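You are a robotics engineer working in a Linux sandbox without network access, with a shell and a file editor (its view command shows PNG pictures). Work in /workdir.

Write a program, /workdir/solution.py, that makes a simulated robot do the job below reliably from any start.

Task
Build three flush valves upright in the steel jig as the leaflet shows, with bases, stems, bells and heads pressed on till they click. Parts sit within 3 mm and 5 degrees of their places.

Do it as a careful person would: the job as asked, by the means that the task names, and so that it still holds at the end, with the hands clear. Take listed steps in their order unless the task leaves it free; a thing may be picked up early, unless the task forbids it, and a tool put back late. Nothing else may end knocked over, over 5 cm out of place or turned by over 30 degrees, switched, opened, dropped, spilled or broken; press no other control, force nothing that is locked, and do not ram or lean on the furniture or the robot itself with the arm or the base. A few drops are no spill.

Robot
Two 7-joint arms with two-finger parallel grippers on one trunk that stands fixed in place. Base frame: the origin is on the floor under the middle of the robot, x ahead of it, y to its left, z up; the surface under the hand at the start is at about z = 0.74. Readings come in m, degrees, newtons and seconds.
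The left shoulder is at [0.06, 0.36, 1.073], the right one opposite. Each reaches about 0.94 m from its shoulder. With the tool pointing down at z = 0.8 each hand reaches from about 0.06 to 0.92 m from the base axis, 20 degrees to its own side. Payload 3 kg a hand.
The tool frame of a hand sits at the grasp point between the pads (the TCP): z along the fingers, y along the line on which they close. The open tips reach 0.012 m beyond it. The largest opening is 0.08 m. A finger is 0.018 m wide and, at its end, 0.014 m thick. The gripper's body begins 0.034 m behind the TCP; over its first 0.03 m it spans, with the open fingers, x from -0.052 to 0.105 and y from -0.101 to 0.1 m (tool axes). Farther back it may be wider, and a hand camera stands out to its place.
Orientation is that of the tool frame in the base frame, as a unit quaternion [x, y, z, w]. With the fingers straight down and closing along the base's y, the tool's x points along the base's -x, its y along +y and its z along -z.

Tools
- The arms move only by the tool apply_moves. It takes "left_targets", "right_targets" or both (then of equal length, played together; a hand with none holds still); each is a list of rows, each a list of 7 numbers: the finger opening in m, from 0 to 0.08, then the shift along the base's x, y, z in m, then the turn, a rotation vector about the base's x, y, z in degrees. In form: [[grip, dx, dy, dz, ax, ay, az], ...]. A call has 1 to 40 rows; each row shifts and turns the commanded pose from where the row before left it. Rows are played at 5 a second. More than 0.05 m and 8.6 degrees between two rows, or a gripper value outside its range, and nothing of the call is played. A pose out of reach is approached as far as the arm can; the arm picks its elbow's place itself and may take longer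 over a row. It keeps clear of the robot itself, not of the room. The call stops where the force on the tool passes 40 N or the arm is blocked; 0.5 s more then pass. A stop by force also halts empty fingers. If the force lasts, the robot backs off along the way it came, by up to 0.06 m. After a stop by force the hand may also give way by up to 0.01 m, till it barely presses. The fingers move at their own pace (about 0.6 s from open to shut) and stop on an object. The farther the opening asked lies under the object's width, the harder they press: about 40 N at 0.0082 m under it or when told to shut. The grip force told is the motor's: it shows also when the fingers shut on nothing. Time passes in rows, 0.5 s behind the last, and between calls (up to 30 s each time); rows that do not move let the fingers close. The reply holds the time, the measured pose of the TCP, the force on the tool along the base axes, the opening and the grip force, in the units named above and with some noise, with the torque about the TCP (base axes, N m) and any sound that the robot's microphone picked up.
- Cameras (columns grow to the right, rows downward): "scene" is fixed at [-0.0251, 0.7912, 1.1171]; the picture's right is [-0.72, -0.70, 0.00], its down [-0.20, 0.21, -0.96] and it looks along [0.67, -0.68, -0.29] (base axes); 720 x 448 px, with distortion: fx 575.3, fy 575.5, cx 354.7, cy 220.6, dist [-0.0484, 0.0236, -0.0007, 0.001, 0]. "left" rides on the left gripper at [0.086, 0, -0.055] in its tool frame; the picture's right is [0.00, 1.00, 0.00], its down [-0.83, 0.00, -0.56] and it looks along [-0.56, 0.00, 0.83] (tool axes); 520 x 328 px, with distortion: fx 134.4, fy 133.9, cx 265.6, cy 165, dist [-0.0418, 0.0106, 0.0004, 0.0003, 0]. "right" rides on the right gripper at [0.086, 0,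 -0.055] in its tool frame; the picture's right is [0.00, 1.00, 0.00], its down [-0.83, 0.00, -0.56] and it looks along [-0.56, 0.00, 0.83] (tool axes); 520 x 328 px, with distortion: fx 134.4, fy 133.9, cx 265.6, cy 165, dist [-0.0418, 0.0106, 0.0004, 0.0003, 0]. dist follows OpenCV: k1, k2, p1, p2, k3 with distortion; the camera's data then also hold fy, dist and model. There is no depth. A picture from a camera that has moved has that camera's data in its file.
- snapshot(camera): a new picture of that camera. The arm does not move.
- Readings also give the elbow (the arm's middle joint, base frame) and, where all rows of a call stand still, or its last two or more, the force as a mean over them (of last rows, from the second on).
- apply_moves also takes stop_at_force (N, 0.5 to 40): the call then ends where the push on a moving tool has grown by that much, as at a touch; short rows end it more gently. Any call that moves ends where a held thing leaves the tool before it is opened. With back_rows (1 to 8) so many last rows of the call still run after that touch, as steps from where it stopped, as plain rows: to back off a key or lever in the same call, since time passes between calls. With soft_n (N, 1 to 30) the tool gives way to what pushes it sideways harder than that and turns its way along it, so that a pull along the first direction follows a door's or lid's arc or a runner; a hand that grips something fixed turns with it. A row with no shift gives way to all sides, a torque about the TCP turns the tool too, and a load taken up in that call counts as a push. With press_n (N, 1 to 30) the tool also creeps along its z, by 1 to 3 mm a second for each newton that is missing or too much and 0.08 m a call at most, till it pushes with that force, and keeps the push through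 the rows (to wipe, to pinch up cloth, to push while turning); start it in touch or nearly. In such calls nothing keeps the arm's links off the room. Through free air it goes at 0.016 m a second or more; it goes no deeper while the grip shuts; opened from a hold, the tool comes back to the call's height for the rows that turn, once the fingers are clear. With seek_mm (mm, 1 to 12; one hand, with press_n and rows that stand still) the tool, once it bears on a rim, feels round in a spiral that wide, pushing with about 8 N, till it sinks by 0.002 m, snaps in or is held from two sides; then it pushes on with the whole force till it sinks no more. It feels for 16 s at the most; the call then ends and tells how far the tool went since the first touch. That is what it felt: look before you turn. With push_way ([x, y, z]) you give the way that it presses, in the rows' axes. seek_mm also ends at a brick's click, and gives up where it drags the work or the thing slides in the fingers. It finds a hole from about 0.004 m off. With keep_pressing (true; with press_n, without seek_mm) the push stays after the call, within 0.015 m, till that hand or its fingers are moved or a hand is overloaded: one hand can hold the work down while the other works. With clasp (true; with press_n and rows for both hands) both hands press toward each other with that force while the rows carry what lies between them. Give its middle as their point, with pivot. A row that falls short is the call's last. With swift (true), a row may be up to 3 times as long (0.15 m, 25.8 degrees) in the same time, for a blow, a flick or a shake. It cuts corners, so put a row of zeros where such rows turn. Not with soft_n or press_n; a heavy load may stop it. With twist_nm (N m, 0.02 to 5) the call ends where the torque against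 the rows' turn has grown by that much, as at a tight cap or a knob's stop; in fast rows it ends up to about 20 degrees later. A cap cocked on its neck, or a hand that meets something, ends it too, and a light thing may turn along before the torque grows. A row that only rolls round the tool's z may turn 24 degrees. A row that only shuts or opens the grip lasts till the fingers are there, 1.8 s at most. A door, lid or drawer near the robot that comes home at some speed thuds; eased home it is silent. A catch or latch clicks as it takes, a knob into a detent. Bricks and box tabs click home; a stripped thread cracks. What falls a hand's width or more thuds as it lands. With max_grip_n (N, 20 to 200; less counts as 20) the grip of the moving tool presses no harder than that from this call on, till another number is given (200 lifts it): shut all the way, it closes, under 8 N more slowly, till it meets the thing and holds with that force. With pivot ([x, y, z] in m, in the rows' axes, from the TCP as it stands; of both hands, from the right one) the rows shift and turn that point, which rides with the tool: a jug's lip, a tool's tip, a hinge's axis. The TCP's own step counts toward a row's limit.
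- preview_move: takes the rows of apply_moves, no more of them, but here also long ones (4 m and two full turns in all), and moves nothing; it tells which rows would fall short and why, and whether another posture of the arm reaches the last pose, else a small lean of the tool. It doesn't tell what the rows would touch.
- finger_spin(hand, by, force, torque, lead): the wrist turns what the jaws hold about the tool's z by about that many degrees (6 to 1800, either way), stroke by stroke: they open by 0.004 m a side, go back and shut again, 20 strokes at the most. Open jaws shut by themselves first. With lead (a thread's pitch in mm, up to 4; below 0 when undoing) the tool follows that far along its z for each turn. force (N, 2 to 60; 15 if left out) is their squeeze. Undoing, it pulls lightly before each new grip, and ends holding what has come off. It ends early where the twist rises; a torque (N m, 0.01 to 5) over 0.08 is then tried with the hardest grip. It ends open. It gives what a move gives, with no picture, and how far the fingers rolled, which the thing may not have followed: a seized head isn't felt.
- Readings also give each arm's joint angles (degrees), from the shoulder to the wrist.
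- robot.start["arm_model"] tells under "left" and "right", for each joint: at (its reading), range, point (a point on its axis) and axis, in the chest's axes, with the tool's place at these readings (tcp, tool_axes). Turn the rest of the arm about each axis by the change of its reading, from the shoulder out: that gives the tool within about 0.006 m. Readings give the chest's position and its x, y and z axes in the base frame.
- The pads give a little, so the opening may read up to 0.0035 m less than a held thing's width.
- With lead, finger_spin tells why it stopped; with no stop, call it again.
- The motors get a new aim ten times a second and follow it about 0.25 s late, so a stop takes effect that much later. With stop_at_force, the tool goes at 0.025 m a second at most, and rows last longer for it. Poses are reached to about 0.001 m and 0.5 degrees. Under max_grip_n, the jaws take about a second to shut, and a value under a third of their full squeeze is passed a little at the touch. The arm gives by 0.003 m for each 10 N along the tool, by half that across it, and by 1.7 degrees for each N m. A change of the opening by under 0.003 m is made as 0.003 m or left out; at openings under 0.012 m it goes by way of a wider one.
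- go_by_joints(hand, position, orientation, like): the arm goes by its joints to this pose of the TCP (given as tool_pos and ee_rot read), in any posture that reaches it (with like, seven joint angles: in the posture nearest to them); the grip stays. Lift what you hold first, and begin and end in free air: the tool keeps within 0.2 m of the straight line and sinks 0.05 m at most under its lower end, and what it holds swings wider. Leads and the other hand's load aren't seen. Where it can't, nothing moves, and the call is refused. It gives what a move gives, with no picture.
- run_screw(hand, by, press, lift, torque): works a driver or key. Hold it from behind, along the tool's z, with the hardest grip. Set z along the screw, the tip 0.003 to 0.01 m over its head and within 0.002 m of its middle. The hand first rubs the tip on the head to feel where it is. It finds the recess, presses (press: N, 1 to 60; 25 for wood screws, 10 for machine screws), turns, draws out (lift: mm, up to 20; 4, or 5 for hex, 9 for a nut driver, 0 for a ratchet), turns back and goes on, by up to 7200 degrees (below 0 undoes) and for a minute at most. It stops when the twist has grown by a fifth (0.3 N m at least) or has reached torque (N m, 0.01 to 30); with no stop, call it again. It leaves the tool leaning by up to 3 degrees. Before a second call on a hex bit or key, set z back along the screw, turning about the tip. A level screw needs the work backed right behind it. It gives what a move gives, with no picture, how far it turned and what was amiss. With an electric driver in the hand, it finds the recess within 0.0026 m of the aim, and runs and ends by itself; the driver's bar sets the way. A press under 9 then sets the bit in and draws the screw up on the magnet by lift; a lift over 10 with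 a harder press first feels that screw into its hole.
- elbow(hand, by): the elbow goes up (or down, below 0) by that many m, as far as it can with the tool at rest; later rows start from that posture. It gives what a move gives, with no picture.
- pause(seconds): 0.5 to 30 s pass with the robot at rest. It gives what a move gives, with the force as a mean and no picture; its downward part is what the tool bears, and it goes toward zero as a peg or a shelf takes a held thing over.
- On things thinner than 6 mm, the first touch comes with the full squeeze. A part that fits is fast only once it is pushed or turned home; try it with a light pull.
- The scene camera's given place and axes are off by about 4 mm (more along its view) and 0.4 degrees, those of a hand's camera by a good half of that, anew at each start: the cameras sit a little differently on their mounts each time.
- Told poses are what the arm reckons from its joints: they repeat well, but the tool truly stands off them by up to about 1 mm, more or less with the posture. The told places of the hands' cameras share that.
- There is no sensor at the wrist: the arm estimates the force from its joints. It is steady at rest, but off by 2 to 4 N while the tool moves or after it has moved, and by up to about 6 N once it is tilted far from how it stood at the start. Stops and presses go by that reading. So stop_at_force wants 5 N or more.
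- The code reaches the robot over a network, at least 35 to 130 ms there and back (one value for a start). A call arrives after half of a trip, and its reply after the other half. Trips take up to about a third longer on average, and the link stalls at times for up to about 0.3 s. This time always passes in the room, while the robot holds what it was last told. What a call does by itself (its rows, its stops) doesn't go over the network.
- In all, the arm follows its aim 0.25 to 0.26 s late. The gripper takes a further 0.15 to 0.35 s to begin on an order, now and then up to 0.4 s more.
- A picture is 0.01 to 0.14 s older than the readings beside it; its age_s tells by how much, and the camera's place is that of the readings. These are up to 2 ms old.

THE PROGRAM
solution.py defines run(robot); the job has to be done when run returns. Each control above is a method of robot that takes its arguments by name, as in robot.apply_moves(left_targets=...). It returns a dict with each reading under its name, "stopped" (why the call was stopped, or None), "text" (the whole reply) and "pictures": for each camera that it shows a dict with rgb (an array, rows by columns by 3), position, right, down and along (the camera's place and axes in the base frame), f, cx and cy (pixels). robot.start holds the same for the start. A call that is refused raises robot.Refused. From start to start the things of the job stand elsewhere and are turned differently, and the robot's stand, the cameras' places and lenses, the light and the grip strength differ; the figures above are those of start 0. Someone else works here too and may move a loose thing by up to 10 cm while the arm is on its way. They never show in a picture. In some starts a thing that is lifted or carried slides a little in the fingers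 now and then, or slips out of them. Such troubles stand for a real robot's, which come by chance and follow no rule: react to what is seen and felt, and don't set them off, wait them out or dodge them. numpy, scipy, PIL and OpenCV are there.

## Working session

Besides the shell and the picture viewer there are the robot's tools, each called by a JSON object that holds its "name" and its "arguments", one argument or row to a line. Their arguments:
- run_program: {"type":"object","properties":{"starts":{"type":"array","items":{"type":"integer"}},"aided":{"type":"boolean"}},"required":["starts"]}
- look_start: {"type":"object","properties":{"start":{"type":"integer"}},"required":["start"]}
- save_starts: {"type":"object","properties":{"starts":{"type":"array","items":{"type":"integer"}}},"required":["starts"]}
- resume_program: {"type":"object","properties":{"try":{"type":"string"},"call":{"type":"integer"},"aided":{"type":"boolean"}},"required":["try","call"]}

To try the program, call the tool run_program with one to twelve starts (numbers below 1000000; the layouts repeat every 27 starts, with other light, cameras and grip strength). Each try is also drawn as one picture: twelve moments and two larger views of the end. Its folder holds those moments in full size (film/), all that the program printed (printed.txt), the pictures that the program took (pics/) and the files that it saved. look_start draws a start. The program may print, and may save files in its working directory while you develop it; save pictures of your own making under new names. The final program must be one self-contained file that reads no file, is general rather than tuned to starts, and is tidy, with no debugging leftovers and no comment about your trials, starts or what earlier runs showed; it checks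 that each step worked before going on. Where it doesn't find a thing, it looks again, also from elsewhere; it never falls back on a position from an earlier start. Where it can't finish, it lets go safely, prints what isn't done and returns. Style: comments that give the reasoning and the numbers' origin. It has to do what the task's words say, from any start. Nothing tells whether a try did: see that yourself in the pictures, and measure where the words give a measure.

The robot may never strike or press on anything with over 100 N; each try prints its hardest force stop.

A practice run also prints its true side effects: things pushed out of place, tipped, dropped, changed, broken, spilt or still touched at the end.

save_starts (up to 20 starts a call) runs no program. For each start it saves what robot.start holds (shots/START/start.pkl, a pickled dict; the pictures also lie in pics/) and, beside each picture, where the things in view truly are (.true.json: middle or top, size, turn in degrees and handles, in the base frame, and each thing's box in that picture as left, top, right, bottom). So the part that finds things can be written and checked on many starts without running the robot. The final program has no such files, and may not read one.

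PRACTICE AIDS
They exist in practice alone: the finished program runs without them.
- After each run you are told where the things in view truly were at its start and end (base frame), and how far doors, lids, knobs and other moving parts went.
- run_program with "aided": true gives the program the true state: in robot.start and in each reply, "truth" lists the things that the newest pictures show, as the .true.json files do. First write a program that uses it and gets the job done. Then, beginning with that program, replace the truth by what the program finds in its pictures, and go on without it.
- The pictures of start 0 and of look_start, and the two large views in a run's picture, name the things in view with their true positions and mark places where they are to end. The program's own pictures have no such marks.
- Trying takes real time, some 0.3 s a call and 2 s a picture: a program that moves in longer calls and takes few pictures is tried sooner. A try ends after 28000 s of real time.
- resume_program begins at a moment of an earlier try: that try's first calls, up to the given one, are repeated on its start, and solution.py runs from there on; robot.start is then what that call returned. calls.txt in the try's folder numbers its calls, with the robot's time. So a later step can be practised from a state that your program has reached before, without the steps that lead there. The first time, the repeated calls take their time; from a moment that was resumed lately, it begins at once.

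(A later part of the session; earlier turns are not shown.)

```bash
cd /workdir; cat src/n_scene.py src/m_arm.py
```

```text
# ---------------------------------------------------------------- knowing the bench

# For each kind, in mm: the height of its foot above the bench when home; how far above that it is let go, since the
# fingers reach no deeper; where on the way down it first meets its seat; where its push fit begins; and the squeeze.
Seat = namedtuple("Seat", "height drop entry fit squeeze")
SEATS = {kind: Seat(*np.array(numbers) * MM) for kind, numbers in {
    WASHER: (58, 7, 7, 0, 3), BASE: (15.5, 0, 50, 5, 20), SEAL: (70, 35, 35, 0, 3),
    STEM: (69, 0, 6, 6, 20), BELL: (91, 0, 218, 12, 20), HEAD: (279.5, 0, 29, 19, 20)}.items()}
UNDER = {SEAL: BASE, STEM: BASE, BELL: STEM, HEAD: STEM}        # what a part goes into or onto, if not the jig

# Survey poses: x and y from the jig, yaw of the hand. Differing yaws let the fit tell a camera's own error from the scene.
SURVEY = {"right": [(-0.2, -0.35, 0), (0, -0.55, 0), (0.15, -0.52, 90), (0.22, -0.33, 90), (0.22, -0.33, 170), (-0.05, -0.3, 60),
                    (0.02, -0.32, 0), (0.2, -0.42, 0), (0.15, -0.25, -60), (-0.1, -0.15, -90), (0.02, -0.1, 0)],
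          "left": [(-0.08, 0.34, 0), (0.1, 0.34, 0), (0.05, 0.25, -90), (0.05, 0.2, 30), (-0.05, 0.05, 0)]}
FURNITURE = {"right": [(RIGHT_MAT, (-0.018, -0.32)), (LEAFLET, (0.165, 0)), (TRAY, (0.222, -0.66))], "left": [(LEFT_MAT, (-0.021, 0.32))]}
SEARCH = [(x, y, 0) for x in (-0.05, 0.25) for y in (0, -0.3, 0.3, -0.6, 0.6)]      # from the jig; they cover the bench


class Bench:
    """Where everything is, and the looking that keeps this true."""

    def __init__(self, robot):
        self.robot, self.world = robot, World()
        self.arms = self.world.arms = [Arm(robot, "left"), Arm(robot, "right")]
        self.jig, self.loose, self.built, self.refuted, self.lost = None, [], {}, [], set()

    # ------------------------------------------------------------ bookkeeping

    def add(self, part):
        self.loose.append(part)
        self.world.things.append(part)

    def remove(self, part):
        self.loose.remove(part)
        self.world.things.remove(part)

    def doubt(self, part):
        self.remove(part)
        self.refuted.append(part)

    def install(self, kind, socket):
        self.built[kind, socket] = Thing(kind, self.seat(kind, socket))
        self.world.things.append(self.built[kind, socket])

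    def lacking(self):
        """How many parts of each kind are unaccounted for, the large kinds first."""
        known = [thing.shape for thing in self.world.things + [arm.held for arm in self.arms if arm.held]]
        return {kind: 3 - known.count(kind) for kind in (BELL, STEM, BASE, SEAL, WASHER, HEAD) if known.count(kind) < 3}

    def doubts(self, part):
        """How often such a part was thought to lie just there, and could not be had."""
        return sum(part.shape is ghost.shape and apart(part.shape, part.pose, ghost.pose) < 0.008 for ghost in self.refuted)

    def trust(self, part):
        """A found part's support, less where little of it shows or it has proved false before."""
        return part.support * part.seen / (part.seen + 30) - 0.06 * self.doubts(part)

    def seat(self, kind, socket):
        """Where a part belongs, with a head's loop pointing right along the jig."""
        return self.jig.pose @ pose([0, socket * MM, SEATS[kind].height], turn(Z, -90))

    def under(self, kind, socket):
        return self.built.get((UNDER.get(kind), socket), self.jig)

    def in_the_way(self, kind, socket):
        """The loose parts that one of this kind would meet on its way down to a seat, the nearest first."""
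        seat = self.seat(kind, socket)
        swept = carry(seat, kind.dots[::2]) + np.multiply.outer(np.arange(0, SEATS[kind].entry + 0.02, 0.008), Z)[:, None]
        return sorted((part for part in self.loose if part.distance(swept).min() < MM), key=lambda part: norm((part.middle - pos(seat))[:2]))

    def open_sockets(self, kind):
        """The sockets that are ready for a part of this kind, those farthest from its mat first."""
        earlier = KINDS[:KINDS.index(kind)]
        order = SOCKETS if kind in (STEM, BELL, HEAD) else SOCKETS[::-1]
        return [s for s in order if (kind, s) not in self.built and all((other, s) in self.built for other in earlier)]

    def spots(self, centre, half, step=0.007, margin=0):
        """Grid points on the bench, which reaches from 0.24 m before the jig to the wall, and 0.8 m to its sides."""
        spots = grid(centre, half, step)
        x, y, _ = (spots - pos(self.jig.pose)).T
        return spots[(x > margin - 0.24) & (x < 0.46 - margin) & (np.abs(y) < 0.8 - margin)]

    def planner(self):
        return Planner(self.world, self.loose, self.spots(pos(self.jig.pose), (0.45, 0.8), 0.03, 0.055))

    # ------------------------------------------------------------ placing the cameras

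    def use(self, arm):
        """Park the other arm. If this one is in its way, this one makes room first."""
        for other in self.arms:
            if other is not arm and not other.parked:
                try:
                    other.go_home(self.world)
                except Hindrance:
                    if not arm.in_free_air(self.world):
                        raise
                    arm.go_home(self.world)
                    other.go_home(self.world)

    def looks(self, arm, places, height):
        """Pictures from above these points, each with the hand at a yaw; from higher up or nearer where that must be."""
        self.use(arm)
        for point, yaw in places:
            reach = (point - arm.points[0]) * [1, 1, 0]
            point = (arm.points[0] + reach * min(1, 0.76 / norm(reach))) * [1, 1, 0]
            if arm.reach(self.world, pose(point + np.outer(np.arange(height, 1.2, 0.03), Z), turn(Z, yaw) @ DOWN)):
                yield arm.look()

    def look_around(self, point, distance, height, count=2, yaws=(-60, 50, 0, 110, -120, 170)):
        """Pictures of a point from several sides, by the arm that is at work if it is about as near as the other."""
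        arm = min(self.arms, key=lambda arm: norm(arm.points[0] - point) + 0.12 * arm.parked)
        views = list(itertools.islice(self.looks(arm, [(point - distance * turn(Z, yaw) @ X, yaw) for yaw in yaws], height), count))
        if len(views) < 2:
            raise Hindrance("the hand finds no place to look from")
        return views

    def post(self, holder, seat):
        """Send the idle arm to watch a part go to its seat. The holder's own camera lies in the plane of its pads,
        so a slide in that plane shows best along the line on which they close."""
        arm, part = next(arm for arm in self.arms if arm is not holder), holder.part
        yaw, dip, distance, roll = np.reshape(np.meshgrid(np.arange(0, 360, 15), (10, 25, 40), (0.2, 0.25, 0.3), (-90, 90)), (4, -1))
        sights = turn(Z, yaw) @ turn(Y, 90 + dip) @ turn(Z, roll)
        eyes = pos(part.pose) + 0.03 * Z - distance[:, None] * axis(sights)
        poses = pose(eyes, sights @ turn(X, -14)) @ inv(CAMERA)             # tipped, to have the part clear of the fingers
        points = carry(part.pose, part.shape.dots[::19])
        hidden = np.any([thing.hides(np.tile(points, (len(eyes), 1)), np.repeat(eyes, len(points), 0))
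                         for thing in self.world.things + [holder.hand]], 0).reshape(len(eyes), -1).mean(1)
        cost = 2 * hidden - np.abs(axis(sights) @ axis(holder.pose, 1)) + 3 * distance + 0.1 * best_postures(arm, self.world, poses)[1]
        holder.body = np.vstack([holder.body - [0, 0, down, 0] for down in np.linspace(0, part.pose[2, 3] - seat[2, 3], 6)])
        arm.reach(self.world, poses[np.argsort(cost)])
        note("post", arm, holder)

    # ------------------------------------------------------------ finding

    def find_jig(self):
        views = [arm.first_view for arm in self.arms] + [View(self.robot.start["pictures"]["scene"], Mount(3, 0.4))]
        for arm in self.arms:
            arm.line(shifted(arm.pose, (1.12 - pos(arm.pose)[2]) * Z))
        for enough, x, y in ((0.42, 0.55, -0.05), (0.38, 0.7, -0.15), (0.34, 0.7, 0.15), (0.3, 0.45, 0.1)):
            jig = find_furniture(JIG, (0.64, -0.04), 0.2, [0], views)
            if jig.support > enough:
                return jig
            views += self.look_around(np.array([x, y, TABLE]), 0.05, 1.06)
        raise Trouble("the jig is nowhere to be seen")

    def survey(self):
        """Find the jig, the furniture and all parts, and learn how the hands' cameras sit."""
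        world, views = self.world, {}
        world.floor = 1.01                      # nothing is known yet: stay above the leaflet and a standing stem
        self.jig = self.find_jig()
        middle = pos(self.jig.pose)
        world.things.append(self.jig)
        world.wall = middle[0] + 0.46
        for arm in self.arms:
            views[arm] = list(self.looks(arm, [(middle + [x, y, 0], yaw) for x, y, yaw in SURVEY[arm.side]], 1.05))
            arm.mount.align(views[arm], arm.pads)
            fit([self.jig], views[arm], (), (6, 4, 3), STANDING, [arm.mount])
            for shape, at in FURNITURE[arm.side]:
                world.things.append(find_furniture(shape, middle[:2] + at, 0.05, [-4, 0, 4], nearest(views[arm], middle + [*at, 0], 5), world.things))
            spots = self.spots(middle + [0.1, 0.35 * arm.sign, 0], 0.45)
            for kind in (BASE, SEAL, WASHER) if arm.side == "left" else (BELL, STEM, HEAD):
                for part in find_parts(kind, 3, spots, views[arm], world.things):
                    self.add(part)
            self.follow_up(next(t for t in world.things if t.shape is FURNITURE[arm.side][0][0]), views[arm])
            arm.mount.clarity = np.median([0.6] + [part.support for part in self.loose[-9:]])
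        world.things.append(Thing(CLOTH, next(t.pose for t in world.things if t.shape is TRAY)))
        world.floor = TABLE
        for arm in self.arms[::-1]:
            views[arm] += self.looks(arm, [(middle + 0.02 * arm.sign * Y, yaw * arm.sign) for yaw in (-90, 10, 60)], 0.91)
        fit([self.jig] + self.loose, sum(views.values(), []), world.things, (4, 3, 2, 2),
            [STANDING] + [at_rest(part) for part in self.loose], [arm.mount for arm in self.arms], 2)

    def perches(self, kind, socket):
        """Rough poses of a part that was let go over a socket."""
        tilts = np.array([np.eye(3)] + [turn(way, 12) for way in (X, -X, Y, -Y)])
        spins = turn(Z, np.arange(0, 1 if kind.round else 360, 15))
        heights = np.outer(np.arange(0, SEATS[kind].drop + SEATS[kind].fit + 0.004, 0.004), Z)
        return self.seat(kind, socket) @ pose(heights[:, None, None], tilts[:, None] @ spins).reshape(-1, 4, 4)

    def sightings(self, kind, count, point, half, views):
        """Parts that the pictures show within `half` of a point: on the bench, on other things or over a seat. The likeliest first."""
        spots, known = self.spots(point, half, margin=0.02), self.world.things
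        found = find_parts(kind, count, spots, views, known)
        for beneath in known, [thing for thing in known if not isinstance(thing.shape, Kind)]:         # it may have got under a part's flange
            found += best_fits(kind, unclaimed(kind, fallen_poses(kind, spots, views, beneath), [t for t in known if t not in beneath]), count, views, known)
        for socket in self.open_sockets(kind):
            if norm((pos(self.seat(kind, socket)) - point)[:2]) < half:
                found += find_perched(kind, self.perches(kind, socket), views, known)
        return sorted(found, key=self.trust, reverse=True)

    def inspect(self, kind, socket):
        """Look closely at a ring that was let go over its seat, and count it as in, or as loose."""
        seat, under = self.seat(kind, socket), self.under(kind, socket)
        views = self.look_around(pos(seat), -0.03, 0.88)
        for part in self.sightings(kind, 1, pos(seat), 0.06, views)[:1]:
            seen = Thing(under.shape, under.pose)
            fit([level(part), seen], views, self.world.without(under).things + [part, seen], (3, 2, 2), [at_rest(part), doubt_of([1] * 3, [0.1] * 3)])
            off = part.middle - carry(seen.pose @ inv(under.pose) @ seat, kind.middle[None])[0]
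            note("inspect", part, views, off)
            # A washer has 2.3 mm of play in its recess, and one that has missed it rides on the rim, where the fingers
            # can get it; so each vain grip speaks for its being home. A seal in the cage can't be far off.
            play = 0.006 if kind is SEAL else 0.0025 + 0.0015 * self.doubts(part)
            if part.support > 0.3 and abs(off[2]) < 0.006 and norm(off[:2]) < play:
                self.install(kind, socket)
            elif part.support > 0.4:
                self.add(part)

    def follow_up(self, mat, views):
        """Fit a mat anew, knowing what stands on it. If it has been pushed, look for it farther off."""
        known, yaw = self.world.without(mat).things, np.degrees(rotvec(rot(mat.pose))[2])
        for half, turns in ((0.016, np.arange(-2, 3, 2)), (0.11, np.arange(-20, 21, 5))):
            probe = find_furniture(mat.shape, pos(mat.pose), half, yaw + turns, nearest(views, mat.middle, 5) or views, known)
            note("furniture", mat, probe)
            if probe.seen > 300 and probe.support > 0.42:
                mat.pose = probe.pose
            if probe.seen < 300 or probe.support > 0.42:
                break

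    def review(self, point):
        """Look around a point: check what should be there, and seek the parts that are lacking. Returns what it saw of these."""
        stems_in = all((STEM, socket) in self.built for socket in SOCKETS)      # a loose one might stand in the way
        try:
            views = self.look_around(point, 0.08, 0.98 if stems_in else 1.05, 6, (170, 100, 45, 0, -45, -100))
        except Hindrance:
            return []
        for thing in [thing for thing in self.world.things if norm((thing.middle - point)[:2]) < 0.22]:
            if thing.shape in (LEFT_MAT, RIGHT_MAT):
                self.follow_up(thing, views)
            elif thing in self.loose:
                probe = Thing(thing.shape, thing.pose)
                fit([probe], views, self.world.without(thing).things, (4, 3, 2))
                note("check", thing, probe, views)
                if probe.seen > 50 and (probe.support < 0.33 or apart(thing.shape, probe.pose, thing.pose) > 0.005 or not colour_suits(probe, views)):
                    self.remove(thing)
        found = [part for kind, count in self.lacking().items() for part in self.sightings(kind, count, point, 0.25, views)]
        note("review", found, views, point)
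        self.accept(found, 0.72 * views[0].mount.clarity)
        return found

    def accept(self, parts, least):
        for part in sorted(parts, key=self.trust, reverse=True):
            if part.shape in self.lacking() and self.trust(part) > least and not any(overlap(part, other) for other in self.loose):
                note("found", part)
                self.add(part)

    def search(self, point):
        """Review the bench, outward from a point, till nothing is lacking. If a part shows clearly nowhere, its best likeness must do."""
        found = self.review(point)
        for place in sorted(pos(self.jig.pose) + SEARCH, key=lambda place: norm((place - point)[:2])):
            if self.lacking().keys() - self.lost:
                found += self.review(place)
        for part in found:
            part.support -= 0.2 * norm((part.middle - point)[:2])       # it has hardly gone far
        if self.lacking().keys() - self.lost:
            self.accept(found, 0.27)
        self.lost |= self.lacking().keys()
# ---------------------------------------------------------------- moving an arm

class Trouble(Exception):
    """A step went wrong; the hand is to be freed and the place looked at again."""


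class Hindrance(Trouble):
    """A step can't go as planned, but nothing was touched."""


class Arm(Chain):
    """One arm: its readings, its camera and its moves."""

    def __init__(self, robot, side):
        super().__init__(robot.start["arm_model"][side], np.array(robot.start["chest position"]))
        self.robot, self.side, self.sign = robot, side, 1 if side == "left" else -1
        self.mount = Mount(1.5, 0.2)
        self.grip, self.held = OPEN, None       # the opening asked for; the held part's shape and pose in the tool's frame
        self.clicks, self.trail, self.rng = 0, [], np.random.default_rng(0)
        self.read(robot.start)
        self.first_view = View(robot.start["pictures"][side], self.mount, self.gap)
        self.pads = carry(inv(self.first_view.told) @ self.pose, PADS)
        self.park = pose([0.3, 0.62 * self.sign, 1.16], DOWN)
        q, reached = self.postures(self.park[None], 12)
        self.home = min(q[reached], key=self.strain)

    def read(self, reply):
        def reading(name):
            return np.array(reply[f"{self.side}_{name}"])
        self.pose = pose(reading("tool_pos"), Rotation.from_quat(reading("ee_rot")).as_matrix())
        self.q, self.force = np.radians(reading("joint angles")), reading("wrist_force")
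        self.gap, self.squeeze = float(reading("finger_gap")), float(reading("finger_force"))
        self.body = np.vstack([self.links(self.q[None])[0], moved(self.pose, self.load())])
        return reply

    @property
    def parked(self):
        return norm(pos(self.pose) - pos(self.park)) < 0.02

    @property
    def part(self):
        """The held part, where it is now."""
        return Thing(self.held.shape, self.pose @ self.held.pose)

    @property
    def hand(self):
        return Thing(hand_shape(self.gap), self.pose)

    def bounds(self):
        middle = self.body[:, :3].mean(0)
        return middle, (norm(self.body[:, :3] - middle) + self.body[:, 3]).max()

    def distance(self, points, reach):
        return (cdist(points, self.body[:, :3]) - self.body[:, 3]).min(1)

    def load(self):
        """Balls of the hand and of what it holds, in the tool's frame."""
        hand = hand_balls(self.gap)
        return np.vstack([hand, moved(self.held.pose, self.held.shape.skin)]) if self.held else hand

    def call(self, control, may_stop=False, **arguments):
        """Use a control, and check by its reply that the move went through and the part is still held."""
        try:
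            reply = self.read(control(**arguments))
        except self.robot.Refused as refusal:
            raise Hindrance(f"a move was refused ({refusal})") from None
        self.clicks += bool(re.search(r"heard:.*(snap|click)", reply["text"]))
        stopped = reply["stopped"] or ""
        if self.held and (self.squeeze < 1.5 * self.held.firm or self.gap < self.held.width - 0.006 or "left the tool" in stopped):
            name, self.held = self.held.shape.name, None
            raise Trouble(f"the {name} slipped out of the fingers")
        if stopped and not may_stop and "left the tool" not in stopped:
            raise Trouble(f"a move was stopped ({stopped})")
        return reply

    def rows(self, rows, **options):
        rows = [[float(self.grip), *map(float, row)] for row in rows]
        return self.call(self.robot.apply_moves, **{f"{self.side}_targets": rows}, **options)

    def line(self, T, step=0.02, **options):
        """Straight to a pose, `step` metres a row."""
        shift, turning = pos(T) - pos(self.pose), np.degrees(rotvec(rot(T) @ rot(self.pose).T))
        count = int(np.clip(np.ceil(max(norm(shift) / step, norm(turning) / 5)), 1, 40))
        return self.rows([np.r_[shift, turning] / count] * count, **options)

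    def feel(self, T, newtons=9, step=0.005):
        """Slowly to a pose. Tells whether something stopped the hand on the way."""
        return bool(self.line(T, step, stop_at_force=newtons, may_stop=True)["stopped"])

    def settle(self, T, point=np.zeros(3)):
        """Correct the last millimetre, till a point of the tool's frame is where the pose T has it."""
        for _ in range(3):
            error = carry(T, point[None])[0] - carry(self.pose, point[None])[0]
            if norm(error) < 0.4 * MM:
                break
            self.rows([np.r_[error, 0, 0, 0]])

    def fingers(self, opening):
        self.grip = float(np.clip(opening, 0, OPEN))
        self.rows(np.zeros((2, 6)))

    def hop(self, goal, T=None, splits=3):
        """One move by joints. It is halved where it would stray or sink more than the robot allows, or is refused;
        a short piece that is still refused goes by rows."""
        line = self.forward(np.linspace(self.q, goal, 21))[0]
        p, T = pos(line), line[-1] if T is None else T
        if not splits or (norm(p - np.linspace(p[0], p[-1], 21)).max() < 0.13 and p[:, 2].min() > p[[0, -1], 2].min() - 0.03):
            with contextlib.suppress(Hindrance):
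                return self.call(self.robot.go_by_joints, hand=self.side, position=pos(T).tolist(),
                                 orientation=Rotation.from_matrix(rot(T)).as_quat().tolist(), like=np.degrees(goal).tolist())
        if not splits:
            return self.line(T)
        self.hop((self.q + goal) / 2, None, splits - 1)
        return self.hop(goal, T, splits - 1)

    def travel(self, world, goal, T):
        """Through free air to the tool pose T in the posture `goal`."""
        stops = route(self, world, self.q, goal, self.load(), 5)
        if stops is None:
            raise Hindrance("there is no free way for the arm")
        self.trail += [self.q, *stops[:-1]]
        for q in stops[:-1]:
            self.hop(q)
        self.hop(goal, T)
        if norm(pos(self.pose) - pos(T)) > 0.006:
            raise Hindrance("the arm fell short")

    def go_home(self, world):
        self.travel(world, self.home, self.park)

    def in_free_air(self, world):
        return world.clearance(moved(self.pose, self.load()), self) > 0.01

    def reach(self, world, poses):
        """Go to the first of these tool poses that lies in free air and within reach. Tells whether there was one."""
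        for T in poses[world.clearance(moved(poses, self.load()), self) > FREE_AIR][:30]:
            q, reached = self.postures(T[None], 10)
            q = q[reached][world.clearance(self.links(q[reached]), self) > FREE_AIR]
            if len(q):
                with contextlib.suppress(Hindrance):
                    self.travel(world, min(q, key=lambda q: self.strain(q) + 0.4 * np.abs(q - self.q).max()), T)
                    return True
        return False

    def look(self):
        """A picture, once the hand has come to rest."""
        self.call(self.robot.pause, seconds=0.5)
        return View(self.robot.snapshot(camera=self.side)["pictures"][self.side], self.mount, self.gap)
```

```bash
cd /workdir; cat src/l_plan.py src/g_grasp.py
```

```text
# ---------------------------------------------------------------- planning

FREE_AIR = 0.025                                # clearance for the fast moves by joints
SPINS = turn(Z, np.arange(0, 360, 10))
ELBOW_ROOM = Shape("elbow room", [Turned([0, 0, 170, 0, 170, 200, 0, 200])], 50)


def tightness(clearance):
    return 2 * np.clip(1 - clearance / 0.014, 0, 1) ** 2


def best_postures(arm, world, T, tries=4):
    """The easiest collision-free posture for each pose, and its cost; infinite where there is none."""
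    q, reached = arm.postures(T, tries)
    cost = np.full(reached.shape, np.inf)
    free = world.clearance(arm.links(q[reached]), arm)
    cost[reached] = np.where(free > 0.008, arm.strain(q[reached]) + tightness(free / 2), np.inf)
    return q[np.arange(len(T)), cost.argmin(1)], cost.min(1)


def holds(arm, world, kind, place, table=None, like=None):
    """All ways for the open hand to stand around a part at a place, the cheapest first. `world` is without the part.

    With `like`, only the grasps that these other holds use are tried."""
    table = table or GRASPS[kind]
    spins = pose(np.zeros(3), SPINS if kind.round else SPINS[:1])
    number = np.arange(len(table.pose)) if like is None else np.unique([hold.number for hold in like])
    number, T = np.repeat(number, len(spins)), (place @ spins @ table.pose[number, None]).reshape(-1, 4, 4)
    keep = (axis(T)[:, 2] < 0.1) & (norm(pos(T) - 0.21 * axis(T) - arm.points[0]) < 0.81) & (moved(T, PALM[-12:])[..., 2].min(1) > TABLE + 0.015)
    if not keep.any():
        return []
    number, T = number[keep], T[keep]
    hand = moved(T, hand_balls(table.opening)[number])
    palm, fingers = world.clearance(hand[:, :len(PALM)], arm), world.clearance(hand[:, len(PALM):], arm)
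    keep = (palm > 0) & (fingers > 0.2 * MM)
    if not keep.any():
        return []
    number, T = number[keep], T[keep]
    q, cost = best_postures(arm, world, T)
    cost += (tightness(palm) + (1.2 if kind in (STEM, BELL) else 0.5) * tightness(2 * fingers))[keep] + table.cost[number] / 2
    failures = sum((norm(pos(T) - pos(bad)) < 0.02) & (np.sum(rot(T) * rot(bad), (1, 2)) > 2.8) for bad in world.shunned)     # within 25 degrees
    cost += np.where(failures < 2, 2 * failures, np.inf)
    return [Hold(arm, world, Thing(kind, place), table, number[i], T[i], q[i], cost[i]) for i in np.argsort(cost) if cost[i] < np.inf]


class Hold:
    """The hand around a part, with its ways from there into free air."""

    def __init__(self, arm, world, part, table, number, T, q, cost):
        self.arm, self.world, self.part, self.number, self.pose, self.q, self.cost = arm, world, part, number, T, q, cost
        self.width, self.opening, self.grip = table.width[number], table.opening[number], inv(T) @ part.pose

    def empty(self):
        """The open hand comes and goes above the part's top, so that it clears the part even if that has been moved."""
        top = min(TABLE + 0.15, (moved(self.part.pose, self.part.shape.skin) @ [0, 0, 1, 1]).max() + 0.03)
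        return way_out(self.arm, self.world.including(self.part), self.pose, self.q, self.opening, empty_leads(self.pose), over=top)

    def lifting(self):
        return way_out(self.arm, self.world, self.pose, self.q, self.width, loaded_leads(self.pose, self.part.pose), self.load)

    def lowering(self):
        return way_out(self.arm, self.world, self.pose, self.q, self.width, [[0.02 * Z]], self.load, snug=True)

    @property
    def load(self):
        return moved(self.grip, self.part.shape.skin)

    @property
    def to_take(self):
        """The cost with the ways in and out; infinite where one is barred."""
        return self.cost + self.empty.cost + self.lifting.cost if self.empty and self.lifting else np.inf

    @property
    def to_put(self):
        return self.cost + self.empty.cost + self.lowering.cost if self.empty and self.lowering else np.inf


def way_out(arm, world, T, q, gap, leads, load=None, snug=False, over=TABLE):
    """The cheapest way from a tool pose into free air: along one of the leads, then straight up, if possible to `over`.

    `load` are the balls of a held part, which may not get deeper into anything than it starts, unless it is `snug` in a seat."""
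    best, lowest = None, (moved(T, hand_balls(gap)) @ [0, 0, 1, -1]).min()
    for rank, lead in enumerate(leads):
        corners = np.cumsum([np.zeros(3), *lead, 0.3 * Z], 0)
        shifts = np.vstack([np.zeros(3)] + [np.linspace(a, b, int(norm(b - a) / 0.013) + 2)[1:] for a, b in zip(corners, corners[1:])])
        path = shifted(T, shifts)
        hand = world.clearance(moved(path, hand_balls(gap)), arm)
        part = hand if load is None else world.clearance(moved(path, load), arm)
        sound = (hand > min(hand[0], MM) - 0.7 * MM) & (snug | (part > min(part[0], 0) - 2.5 * MM))
        past_lead = np.arange(len(path)) >= np.argmin(norm(shifts - corners[-2]))
        free = np.where(np.logical_and.accumulate(sound) & past_lead, np.minimum(hand, part), -1)
        low = 0.02 * np.maximum(over - lowest - shifts[:, 2], 0)
        count = 1 + np.argmax(np.minimum(free, FREE_AIR + 3 * MM) - low)
        if free[count - 1] < 0.012:
            continue
        track, reached = (a[0] for a in arm.follow(path[None, :count], q[None]))
        links = world.clearance(arm.links(track), arm)
        free = np.where(reached & np.logical_and.accumulate(links > 0.005), np.minimum(free[:count], links), -1)
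        end = np.argmax(np.minimum(free, FREE_AIR) - low[:count])
        if free[end] < 0.012:
            continue
        cost = 0.4 * rank + 0.5 * tightness(hand[min(3, end):end + 1].min()) + tightness(free[end] / 2) + arm.strain(track[:end + 1]).max() - arm.strain(q)
        if best is None or cost < best.cost:
            turning = [shifted(T, c) for c in corners[1:-1] if norm(c - shifts[end]) > 1e-6]
            best = SimpleNamespace(poses=turning + [path[end]], q=track[end], cost=cost)
        if best.cost < 0.4 * (rank + 1):
            break
    return best


def empty_leads(T):
    """Open fingers slide off a part along their own length, or slanting upward."""
    slant = unit(Z - dot(Z, axis(T, 1)) * axis(T, 1))
    return [[-0.06 * axis(T)], [0.06 * unit(slant - axis(T))], [0.06 * slant], [-0.11 * axis(T)]]


def loaded_leads(T, place):
    """A part is lifted straight up; one that lies under or against something is first drawn out."""
    level = unit(axis(place) * [1, 1, 0])
    if norm(axis(place)[:2]) < 0.15:
        return [[0.02 * Z]]
    across = np.cross(Z, level)
    return [[0.02 * Z], [0.05 * unit(Z - axis(T))]] + [[0.008 * Z, length * way] for length in (0.06, 0.13) for way in (-level, level, across, -across)]


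def route(arm, world, start, goal, load, rounds=1):
    """Postures from start to goal with free joint moves between them, staying low; None if there are none."""
    def free(q):
        return np.minimum(world.clearance(moved(arm.forward(q)[0], load), arm), world.clearance(arm.links(q), arm))

    def sound(q):
        """Near an end that is itself tight, less room has to do."""
        return free(q) >= np.minimum(FREE_AIR, (tight + 0.03 * np.abs(q[:, None] - stops[:2]).max(2)).min(1))

    @functools.cache
    def passable(i, k):
        line = np.linspace(stops[i], stops[k], int(np.abs(stops[i] - stops[k]).max() / 0.03) + 2)
        return sound(line[::4]).all() and sound(line).all()

    def shortest():
        """The shortest chain of stops; its legs are checked only once they are wanted."""
        height = pos(arm.forward(stops)[0])[:, 2] - TABLE
        costs = cdist(stops, stops) + 3 * (height + height[:, None]) + 0.3
        for _ in range(300):
            before, legs = dijkstra(costs, indices=1, return_predecessors=True)[1], [(0, 0)]
            if before[0] < 0:
                break
            while legs[-1][1] != 1:
                legs.append((legs[-1][1], before[legs[-1][1]]))
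            barred = next((leg for leg in legs[1:] if not passable(*leg)), None)
            if barred is None:
                return [stops[k] for _, k in legs[1:]]
            costs[barred] = costs[barred[::-1]] = np.inf
        return None

    stops = np.array([start, goal])
    tight = free(stops) - 3 * MM
    if passable(0, 1):
        return [goal]

    # Stops are sought where the arm has just been, above both ends and the middle, and scattered about all these.
    seeds = np.array([start, goal, (start + goal) / 2, arm.home])
    track, reached = arm.follow(shifted(arm.forward(seeds)[0][:, None], np.outer(np.arange(14) * 0.025, Z)), seeds)
    likely = np.vstack([seeds[2:], *arm.trail[-8:], track[:, 1::2][reached[:, 1::2]]])
    for spread in (0.25, 0.35, 0.5, 0.35, 0.5)[:rounds]:
        more = np.vstack([likely, arm.rng.choice(likely, 70) + arm.rng.normal(0, spread, (70, 7))])
        more = more[((more > arm.low + 0.15) & (more < arm.high - 0.15)).all(1)]
        stops = np.vstack([stops[:2], more[sound(more)]])
        passable.cache_clear()
        if way := shortest():
            return way
    return None


def by_grasp(found):
    """The first four holds of each grasp."""
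    groups = {}
    for hold in found:
        groups.setdefault(hold.number, []).append(hold)
    return {number: group[:4] for number, group in groups.items()}


def plan_move(picks, places, limit=np.inf):
    """The best pair of holds that takes a part from one place to another with a single grasp, or None."""
    places = by_grasp(places)
    options = [(pick.cost + place.cost, 0.15 * np.abs(pick.q - place.q).max(), pick, place)
               for number, group in by_grasp(picks).items() for pick in group for place in places.get(number, [])]
    best, tried = None, set()
    for least, swing, pick, place in sorted(options, key=lambda option: sum(option[:2])):
        if least + swing > limit - 0.3 or len(tried) > 80:
            break
        tried |= {pick, place} if pick.to_take < np.inf else {pick}
        if pick.to_take < limit and (cost := pick.to_take + place.to_put + swing) < limit:
            if route(pick.arm, pick.world, pick.lifting.q, place.lowering.q, np.vstack([hand_balls(pick.width), pick.load])):
                best, limit = SimpleNamespace(pick=pick, place=place, cost=cost), cost
    return best


def free_places(kind, world, spots, arm):
    """Ways to put a part down on the bare bench at these spots: upright before lying, the roomiest and handiest first."""
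    def inside(points):
        return np.minimum(points[..., :2] - spots[:, :2].min(0), spots[:, :2].max(0) - points[..., :2]).min((1, 2))

    things = world.without()
    things.floor = -np.inf
    for lay in kind.lays:
        poses = (pose(spots[:, None], turn(Z, np.arange(0, 360, 15))) @ lay).reshape(-1, 4, 4)
        body = moved(poses, kind.core)
        keep = (things.clearance(body) > 0.015) & (inside(body) > -0.01)
        poses, body = poses[keep], body[keep]
        elbow_room = things.clearance(body * [1, 1, 0, 0] + [0, 0, TABLE + 0.1, 0.06])
        handy = np.abs(norm((body[..., :3].mean(1) - arm.points[0])[:, :2]) - 0.53)
        roll = 0.14 * (kind.round and abs(lay[2, 2]) < 0.5)                 # a round part may roll on, and must not reach an edge
        risk = 2 * np.maximum(0.05 - inside(body), 0) + 5 * np.maximum(-inside(carry(poses, kind.middle + np.outer([-roll, roll], Y))), 0)
        yield from distinct(kind, poses[np.argsort(handy - 4 * elbow_room + risk)], 400 if kind is STEM else 60, 0.02 + 0.3 * kind.radius)


class Planner:
    """Chooses the next move among the things of a world. The idle arm is taken to be parked."""

    def __init__(self, world, loose, spots):
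        self.arms, self.world, self.loose, self.spots = world.arms, world.without(), loose, spots
        self.world.arms = []

    def place_held(self, arm, goals):
        """A hold at the first of the goals that the arm can reach with the part as it now sits in the fingers."""
        table = SimpleNamespace(pose=inv(arm.held.pose)[None], width=[arm.gap], cost=np.zeros(1), opening=np.array([arm.held.opening]))
        for goal in goals:
            for hold in sorted(holds(arm, self.world, arm.held.shape, goal, table)[:8], key=lambda hold: hold.to_put):
                if hold.to_put < np.inf and route(arm, self.world, arm.q, hold.lowering.q, arm.load()):
                    return hold
        return None

    def direct(self, parts, goal, world=None):
        """The best move of one of these parts straight to the goal."""
        world, best = world or self.world, None
        for arm in self.arms:
            places = holds(arm, world.without(*parts), parts[0].shape, goal) if parts else []
            for part in parts if places else ():
                move = plan_move(holds(arm, world.without(part), part.shape, part.pose), places, best.cost if best else np.inf)
                if move:
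                    best, best.part = move, part
        return best

    @staticmethod
    def picks(arm, world, part):
        """Some holds by which the part can be lifted."""
        groups = by_grasp(holds(arm, world.without(part), part.shape, part.pose))
        found = sorted(itertools.chain(*groups.values()), key=lambda hold: hold.cost)
        return list(itertools.islice((hold for hold in found[:80] if hold.to_take < np.inf), 30))

    def aside(self, part, goal=None, avoid=()):
        """A move of the part to a free place on the bench: one from which it can go to the goal, if that is given."""
        around, moves = self.world.without(part), []
        for arm in self.arms:
            picks, count = self.picks(arm, self.world, part), len(moves)
            for place in free_places(part.shape, self.world.including(*avoid), self.spots, arm) if picks else ():
                move = plan_move(picks, holds(arm, around, part.shape, place, like=picks))
                onward = move and (goal is None or self.direct([Thing(part.shape, place)], goal, around))
                if onward:
                    move.part, move.cost = part, move.cost + (0 if goal is None else onward.cost) + 0.2 * (len(moves) - count)
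                    moves.append(move)
                    if len(moves) == count + 4:
                        break
        return min(moves, key=lambda move: move.cost, default=None)

    def unblock(self, part):
        """A move that takes a neighbour out of the way of the hand that is to pick up the part."""
        def free(gone):
            return any(self.picks(arm, self.world.without(*gone), part) for arm in self.arms)

        gone = sorted((other for other in self.loose if other is not part and norm(other.middle - part.middle) < 0.3),
                      key=lambda other: -norm(other.middle - part.middle))
        if not free(gone):
            return None
        for other in list(gone):
            if free(rest := [thing for thing in gone if thing is not other]):
                gone = rest
        around_part = Thing(ELBOW_ROOM, pose(part.middle * [1, 1, 0] + TABLE * Z))
        return next(filter(None, (self.aside(other, avoid=[around_part]) for other in gone[::-1])), None)

    def towards(self, parts, goal):
        """The next move that gets one of the parts nearer to the goal, and whether it arrives."""
        if move := self.direct(parts, goal):
            return move, True
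        steps = itertools.chain((self.aside(part, goal) for part in parts), map(self.unblock, parts), map(self.aside, parts))
        return next(filter(None, steps), None), False
# ---------------------------------------------------------------- the hand and its grasps

def balls(xs, ys, zs, radius):
    return [(*centre, radius) for centre in itertools.product(xs, ys, zs)]


# The gripper without its fingers as balls (x, y, z, radius in mm, tool axes): palm, sides, camera, its strut, wrist.
PALM = np.array(balls((-11, 11), np.linspace(-93, 93, 15), [-44], 8) + balls([0], np.linspace(-79, 79, 9), [-60], 22)
                + balls([0], np.linspace(-76, 76, 7), [-86], 27) + balls((-13, 13), (-95, 95), (-60, -80, -100), 9)
                + balls([-36], [0], (-61, -73), 18) + [(94, 0, -68, 20), (75, 0, -82, 13), (57, 0, -91, 12), (40, 0, -97, 12)]
                + [(0, -95, -120, 16), (0, 58, -133, 34)] + balls([0], [0], (-130, -165, -200), 48)) * MM
FINGER = np.array(balls((-4.5, 4.5), (4.5, 9.5), (7.5, -3), 4.5) + [(0, 13, -15, 10), (0, 15, -28, 12)]) * MM
PALM_GAP = 3 * MM                               # kept between the gripper's body and anything else


def hand_balls(gap):
    """The whole gripper at an opening, or at each of many."""
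    finger = FINGER + np.multiply.outer(gap, [0, 0.5, 0, 0])[..., None, :]
    palm = np.broadcast_to(PALM + [0, 0, 0, PALM_GAP], np.shape(gap) + PALM.shape)
    return np.concatenate([palm, finger, finger * [1, -1, 1, 1]], -2)


def moved(T, spheres):
    """Balls carried by poses."""
    centres = carry(T, spheres[..., :3])
    return np.concatenate([centres, np.broadcast_to(spheres[..., 3:], centres.shape[:-1] + (1,))], -1)


def grasp(width, height, pitch, cost, short=0, spin=0, x=0, play=18, roll=0):
    """The tool in a part's frame. Pitch 0 comes from the top; above 0 the camera is on the side of the foot.

    The TCP stays `short` mm before the point (x, 0, height), so that the palm clears a thick part."""
    R = turn(Z, spin) @ turn(Y, -pitch) @ DOWN @ turn(Z, roll)
    return pose((np.array([x, 0, height]) - short * R[:, 2]) * MM, R), width * MM, cost, min((width + play) * MM, OPEN)


def both(*pitches):
    return sorted({sign * pitch for pitch in pitches for sign in (-1, 1)})


def grasp_table(kind, grasps):
    """Those of the grasps that keep the palm off the part itself."""
    T, width, cost, opening = map(np.array, zip(*grasps))
    palm = moved(T, PALM)
    free = (kind.distance(palm[..., :3], True) - palm[..., 3]).min(1) > 2 * MM
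    return SimpleNamespace(pose=T[free], width=width[free], cost=cost[free], opening=opening[free])


GRASPS = {kind: grasp_table(kind, grasps) for kind, grasps in {
    # Flat parts are pinched by the rim with the very tips, so that they can be let go close above their seats.
    # The slanting grasps are for one that leans on something.
    WASHER: [grasp(64, 13, 0, 0)] + [grasp(64, 3, p, 1 + abs(p) / 50, 8) for p in both(20, 40, 60)],
    SEAL: [grasp(58, 10.5, 0, 0), grasp(58, 12.7, 0, 1)] + [grasp(58, 2, p, 1 + abs(p) / 50, 8) for p in both(20, 40, 60)],
    # A base is held by its top ring, the fingers against the flange; by its tail only to lay it over.
    BASE: [grasp(67, 89, 0, 0)] + [grasp(67, 85, p, 2, 4) for p in both(90)] + [grasp(67, 85, p, 2.5, 7) for p in both(78)]
          + [grasp(46, 22, p, 4) for p in both(75, 90, 105, 120, 140, 160)],
    STEM: [grasp(24, 214, 0, 0.2)]
          + [grasp(24, h, p, 0.3 + abs(h - 115) / 130 + short / 12, short) for h in range(102, 230, 18) for short in (1, 6)
             for p in both(30, 45, 60, 75, 90, 105, 120, 135)]
          + [grasp(54, h, p, 0.3 + (short - 2) / 8, short) for h in (44, 58, 72) for short in (2, 8) for p in both(45, 60, 75, 90, 105, 120, 135)]
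          + [grasp(61, 56, 90, 2, 27, play=14, roll=roll) for roll in (-90, 90)],       # by the float's end faces, to fetch it from afar
    BELL: [grasp(67, 94, p, abs(p) / 100) for p in both(0, 20, 40)]
          + [grasp(67, h, p, abs(h - 75) / 100, 6) for h in (45, 60, 75, 88) for p in both(60, 67, 75, 82, 90, 105, 120)],
    # A head is held by its sleeve beside the loop; one that lies on its side, across sleeve and loop or by its ends.
    HEAD: [grasp(31, h, p, abs(p) / 60 + abs(s) / 60 + (h - 17) / 6, 0, s + flip)
           for h in (17, 22) for p in both(0, 20, 40) for s in both(0, 30) for flip in (0, 180)]
          + [grasp(62, 15, p, 2, short, s, 16) for p in both(45, 60, 75, 90) for s in both(74, 106) for short in (3.5, 6)]
          + [grasp(28, 15, 90, 3, 1, s, roll=roll) for s in both(74, 106) for roll in (-90, 90)],
}.items()}


class World:
    """Everything that a hand must keep clear of."""

    def __init__(self):
        self.things, self.arms, self.floor, self.wall = [Thing(BODY, pose(TABLE * Z))], [], TABLE, np.inf
        self.shunned = []                       # tool poses that led to trouble

    def without(self, *things):
        other = copy.copy(self)
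        other.things = [thing for thing in self.things if thing not in things]
        return other

    def including(self, *things):
        other = copy.copy(self)
        other.things = self.things + list(things)
        return other

    def clearance(self, spheres, own=None):
        """Least distance of each set of balls (..., n, 4) from the bench, the wall, the things and the other arm."""
        points, radii = spheres[..., :3].reshape(-1, 3), spheres[..., 3].ravel()
        d = np.minimum(points[:, 2] - self.floor, self.wall - points[:, 0])
        squares = dot(points, points)
        bodies = [(t.middle, t.shape.radius, t) for t in self.things] + [(*arm.bounds(), arm) for arm in self.arms if arm is not own]
        for middle, radius, body in bodies:
            near = np.flatnonzero(squares - points @ (2 * middle) + middle @ middle < (radius + radii + 0.04) ** 2)
            if len(near):
                d[near] = np.minimum(d[near], body.distance(points[near], radii[near] + 0.04))
        return np.minimum((d - radii).reshape(spheres.shape[:-1]).min(-1), 0.04)
```

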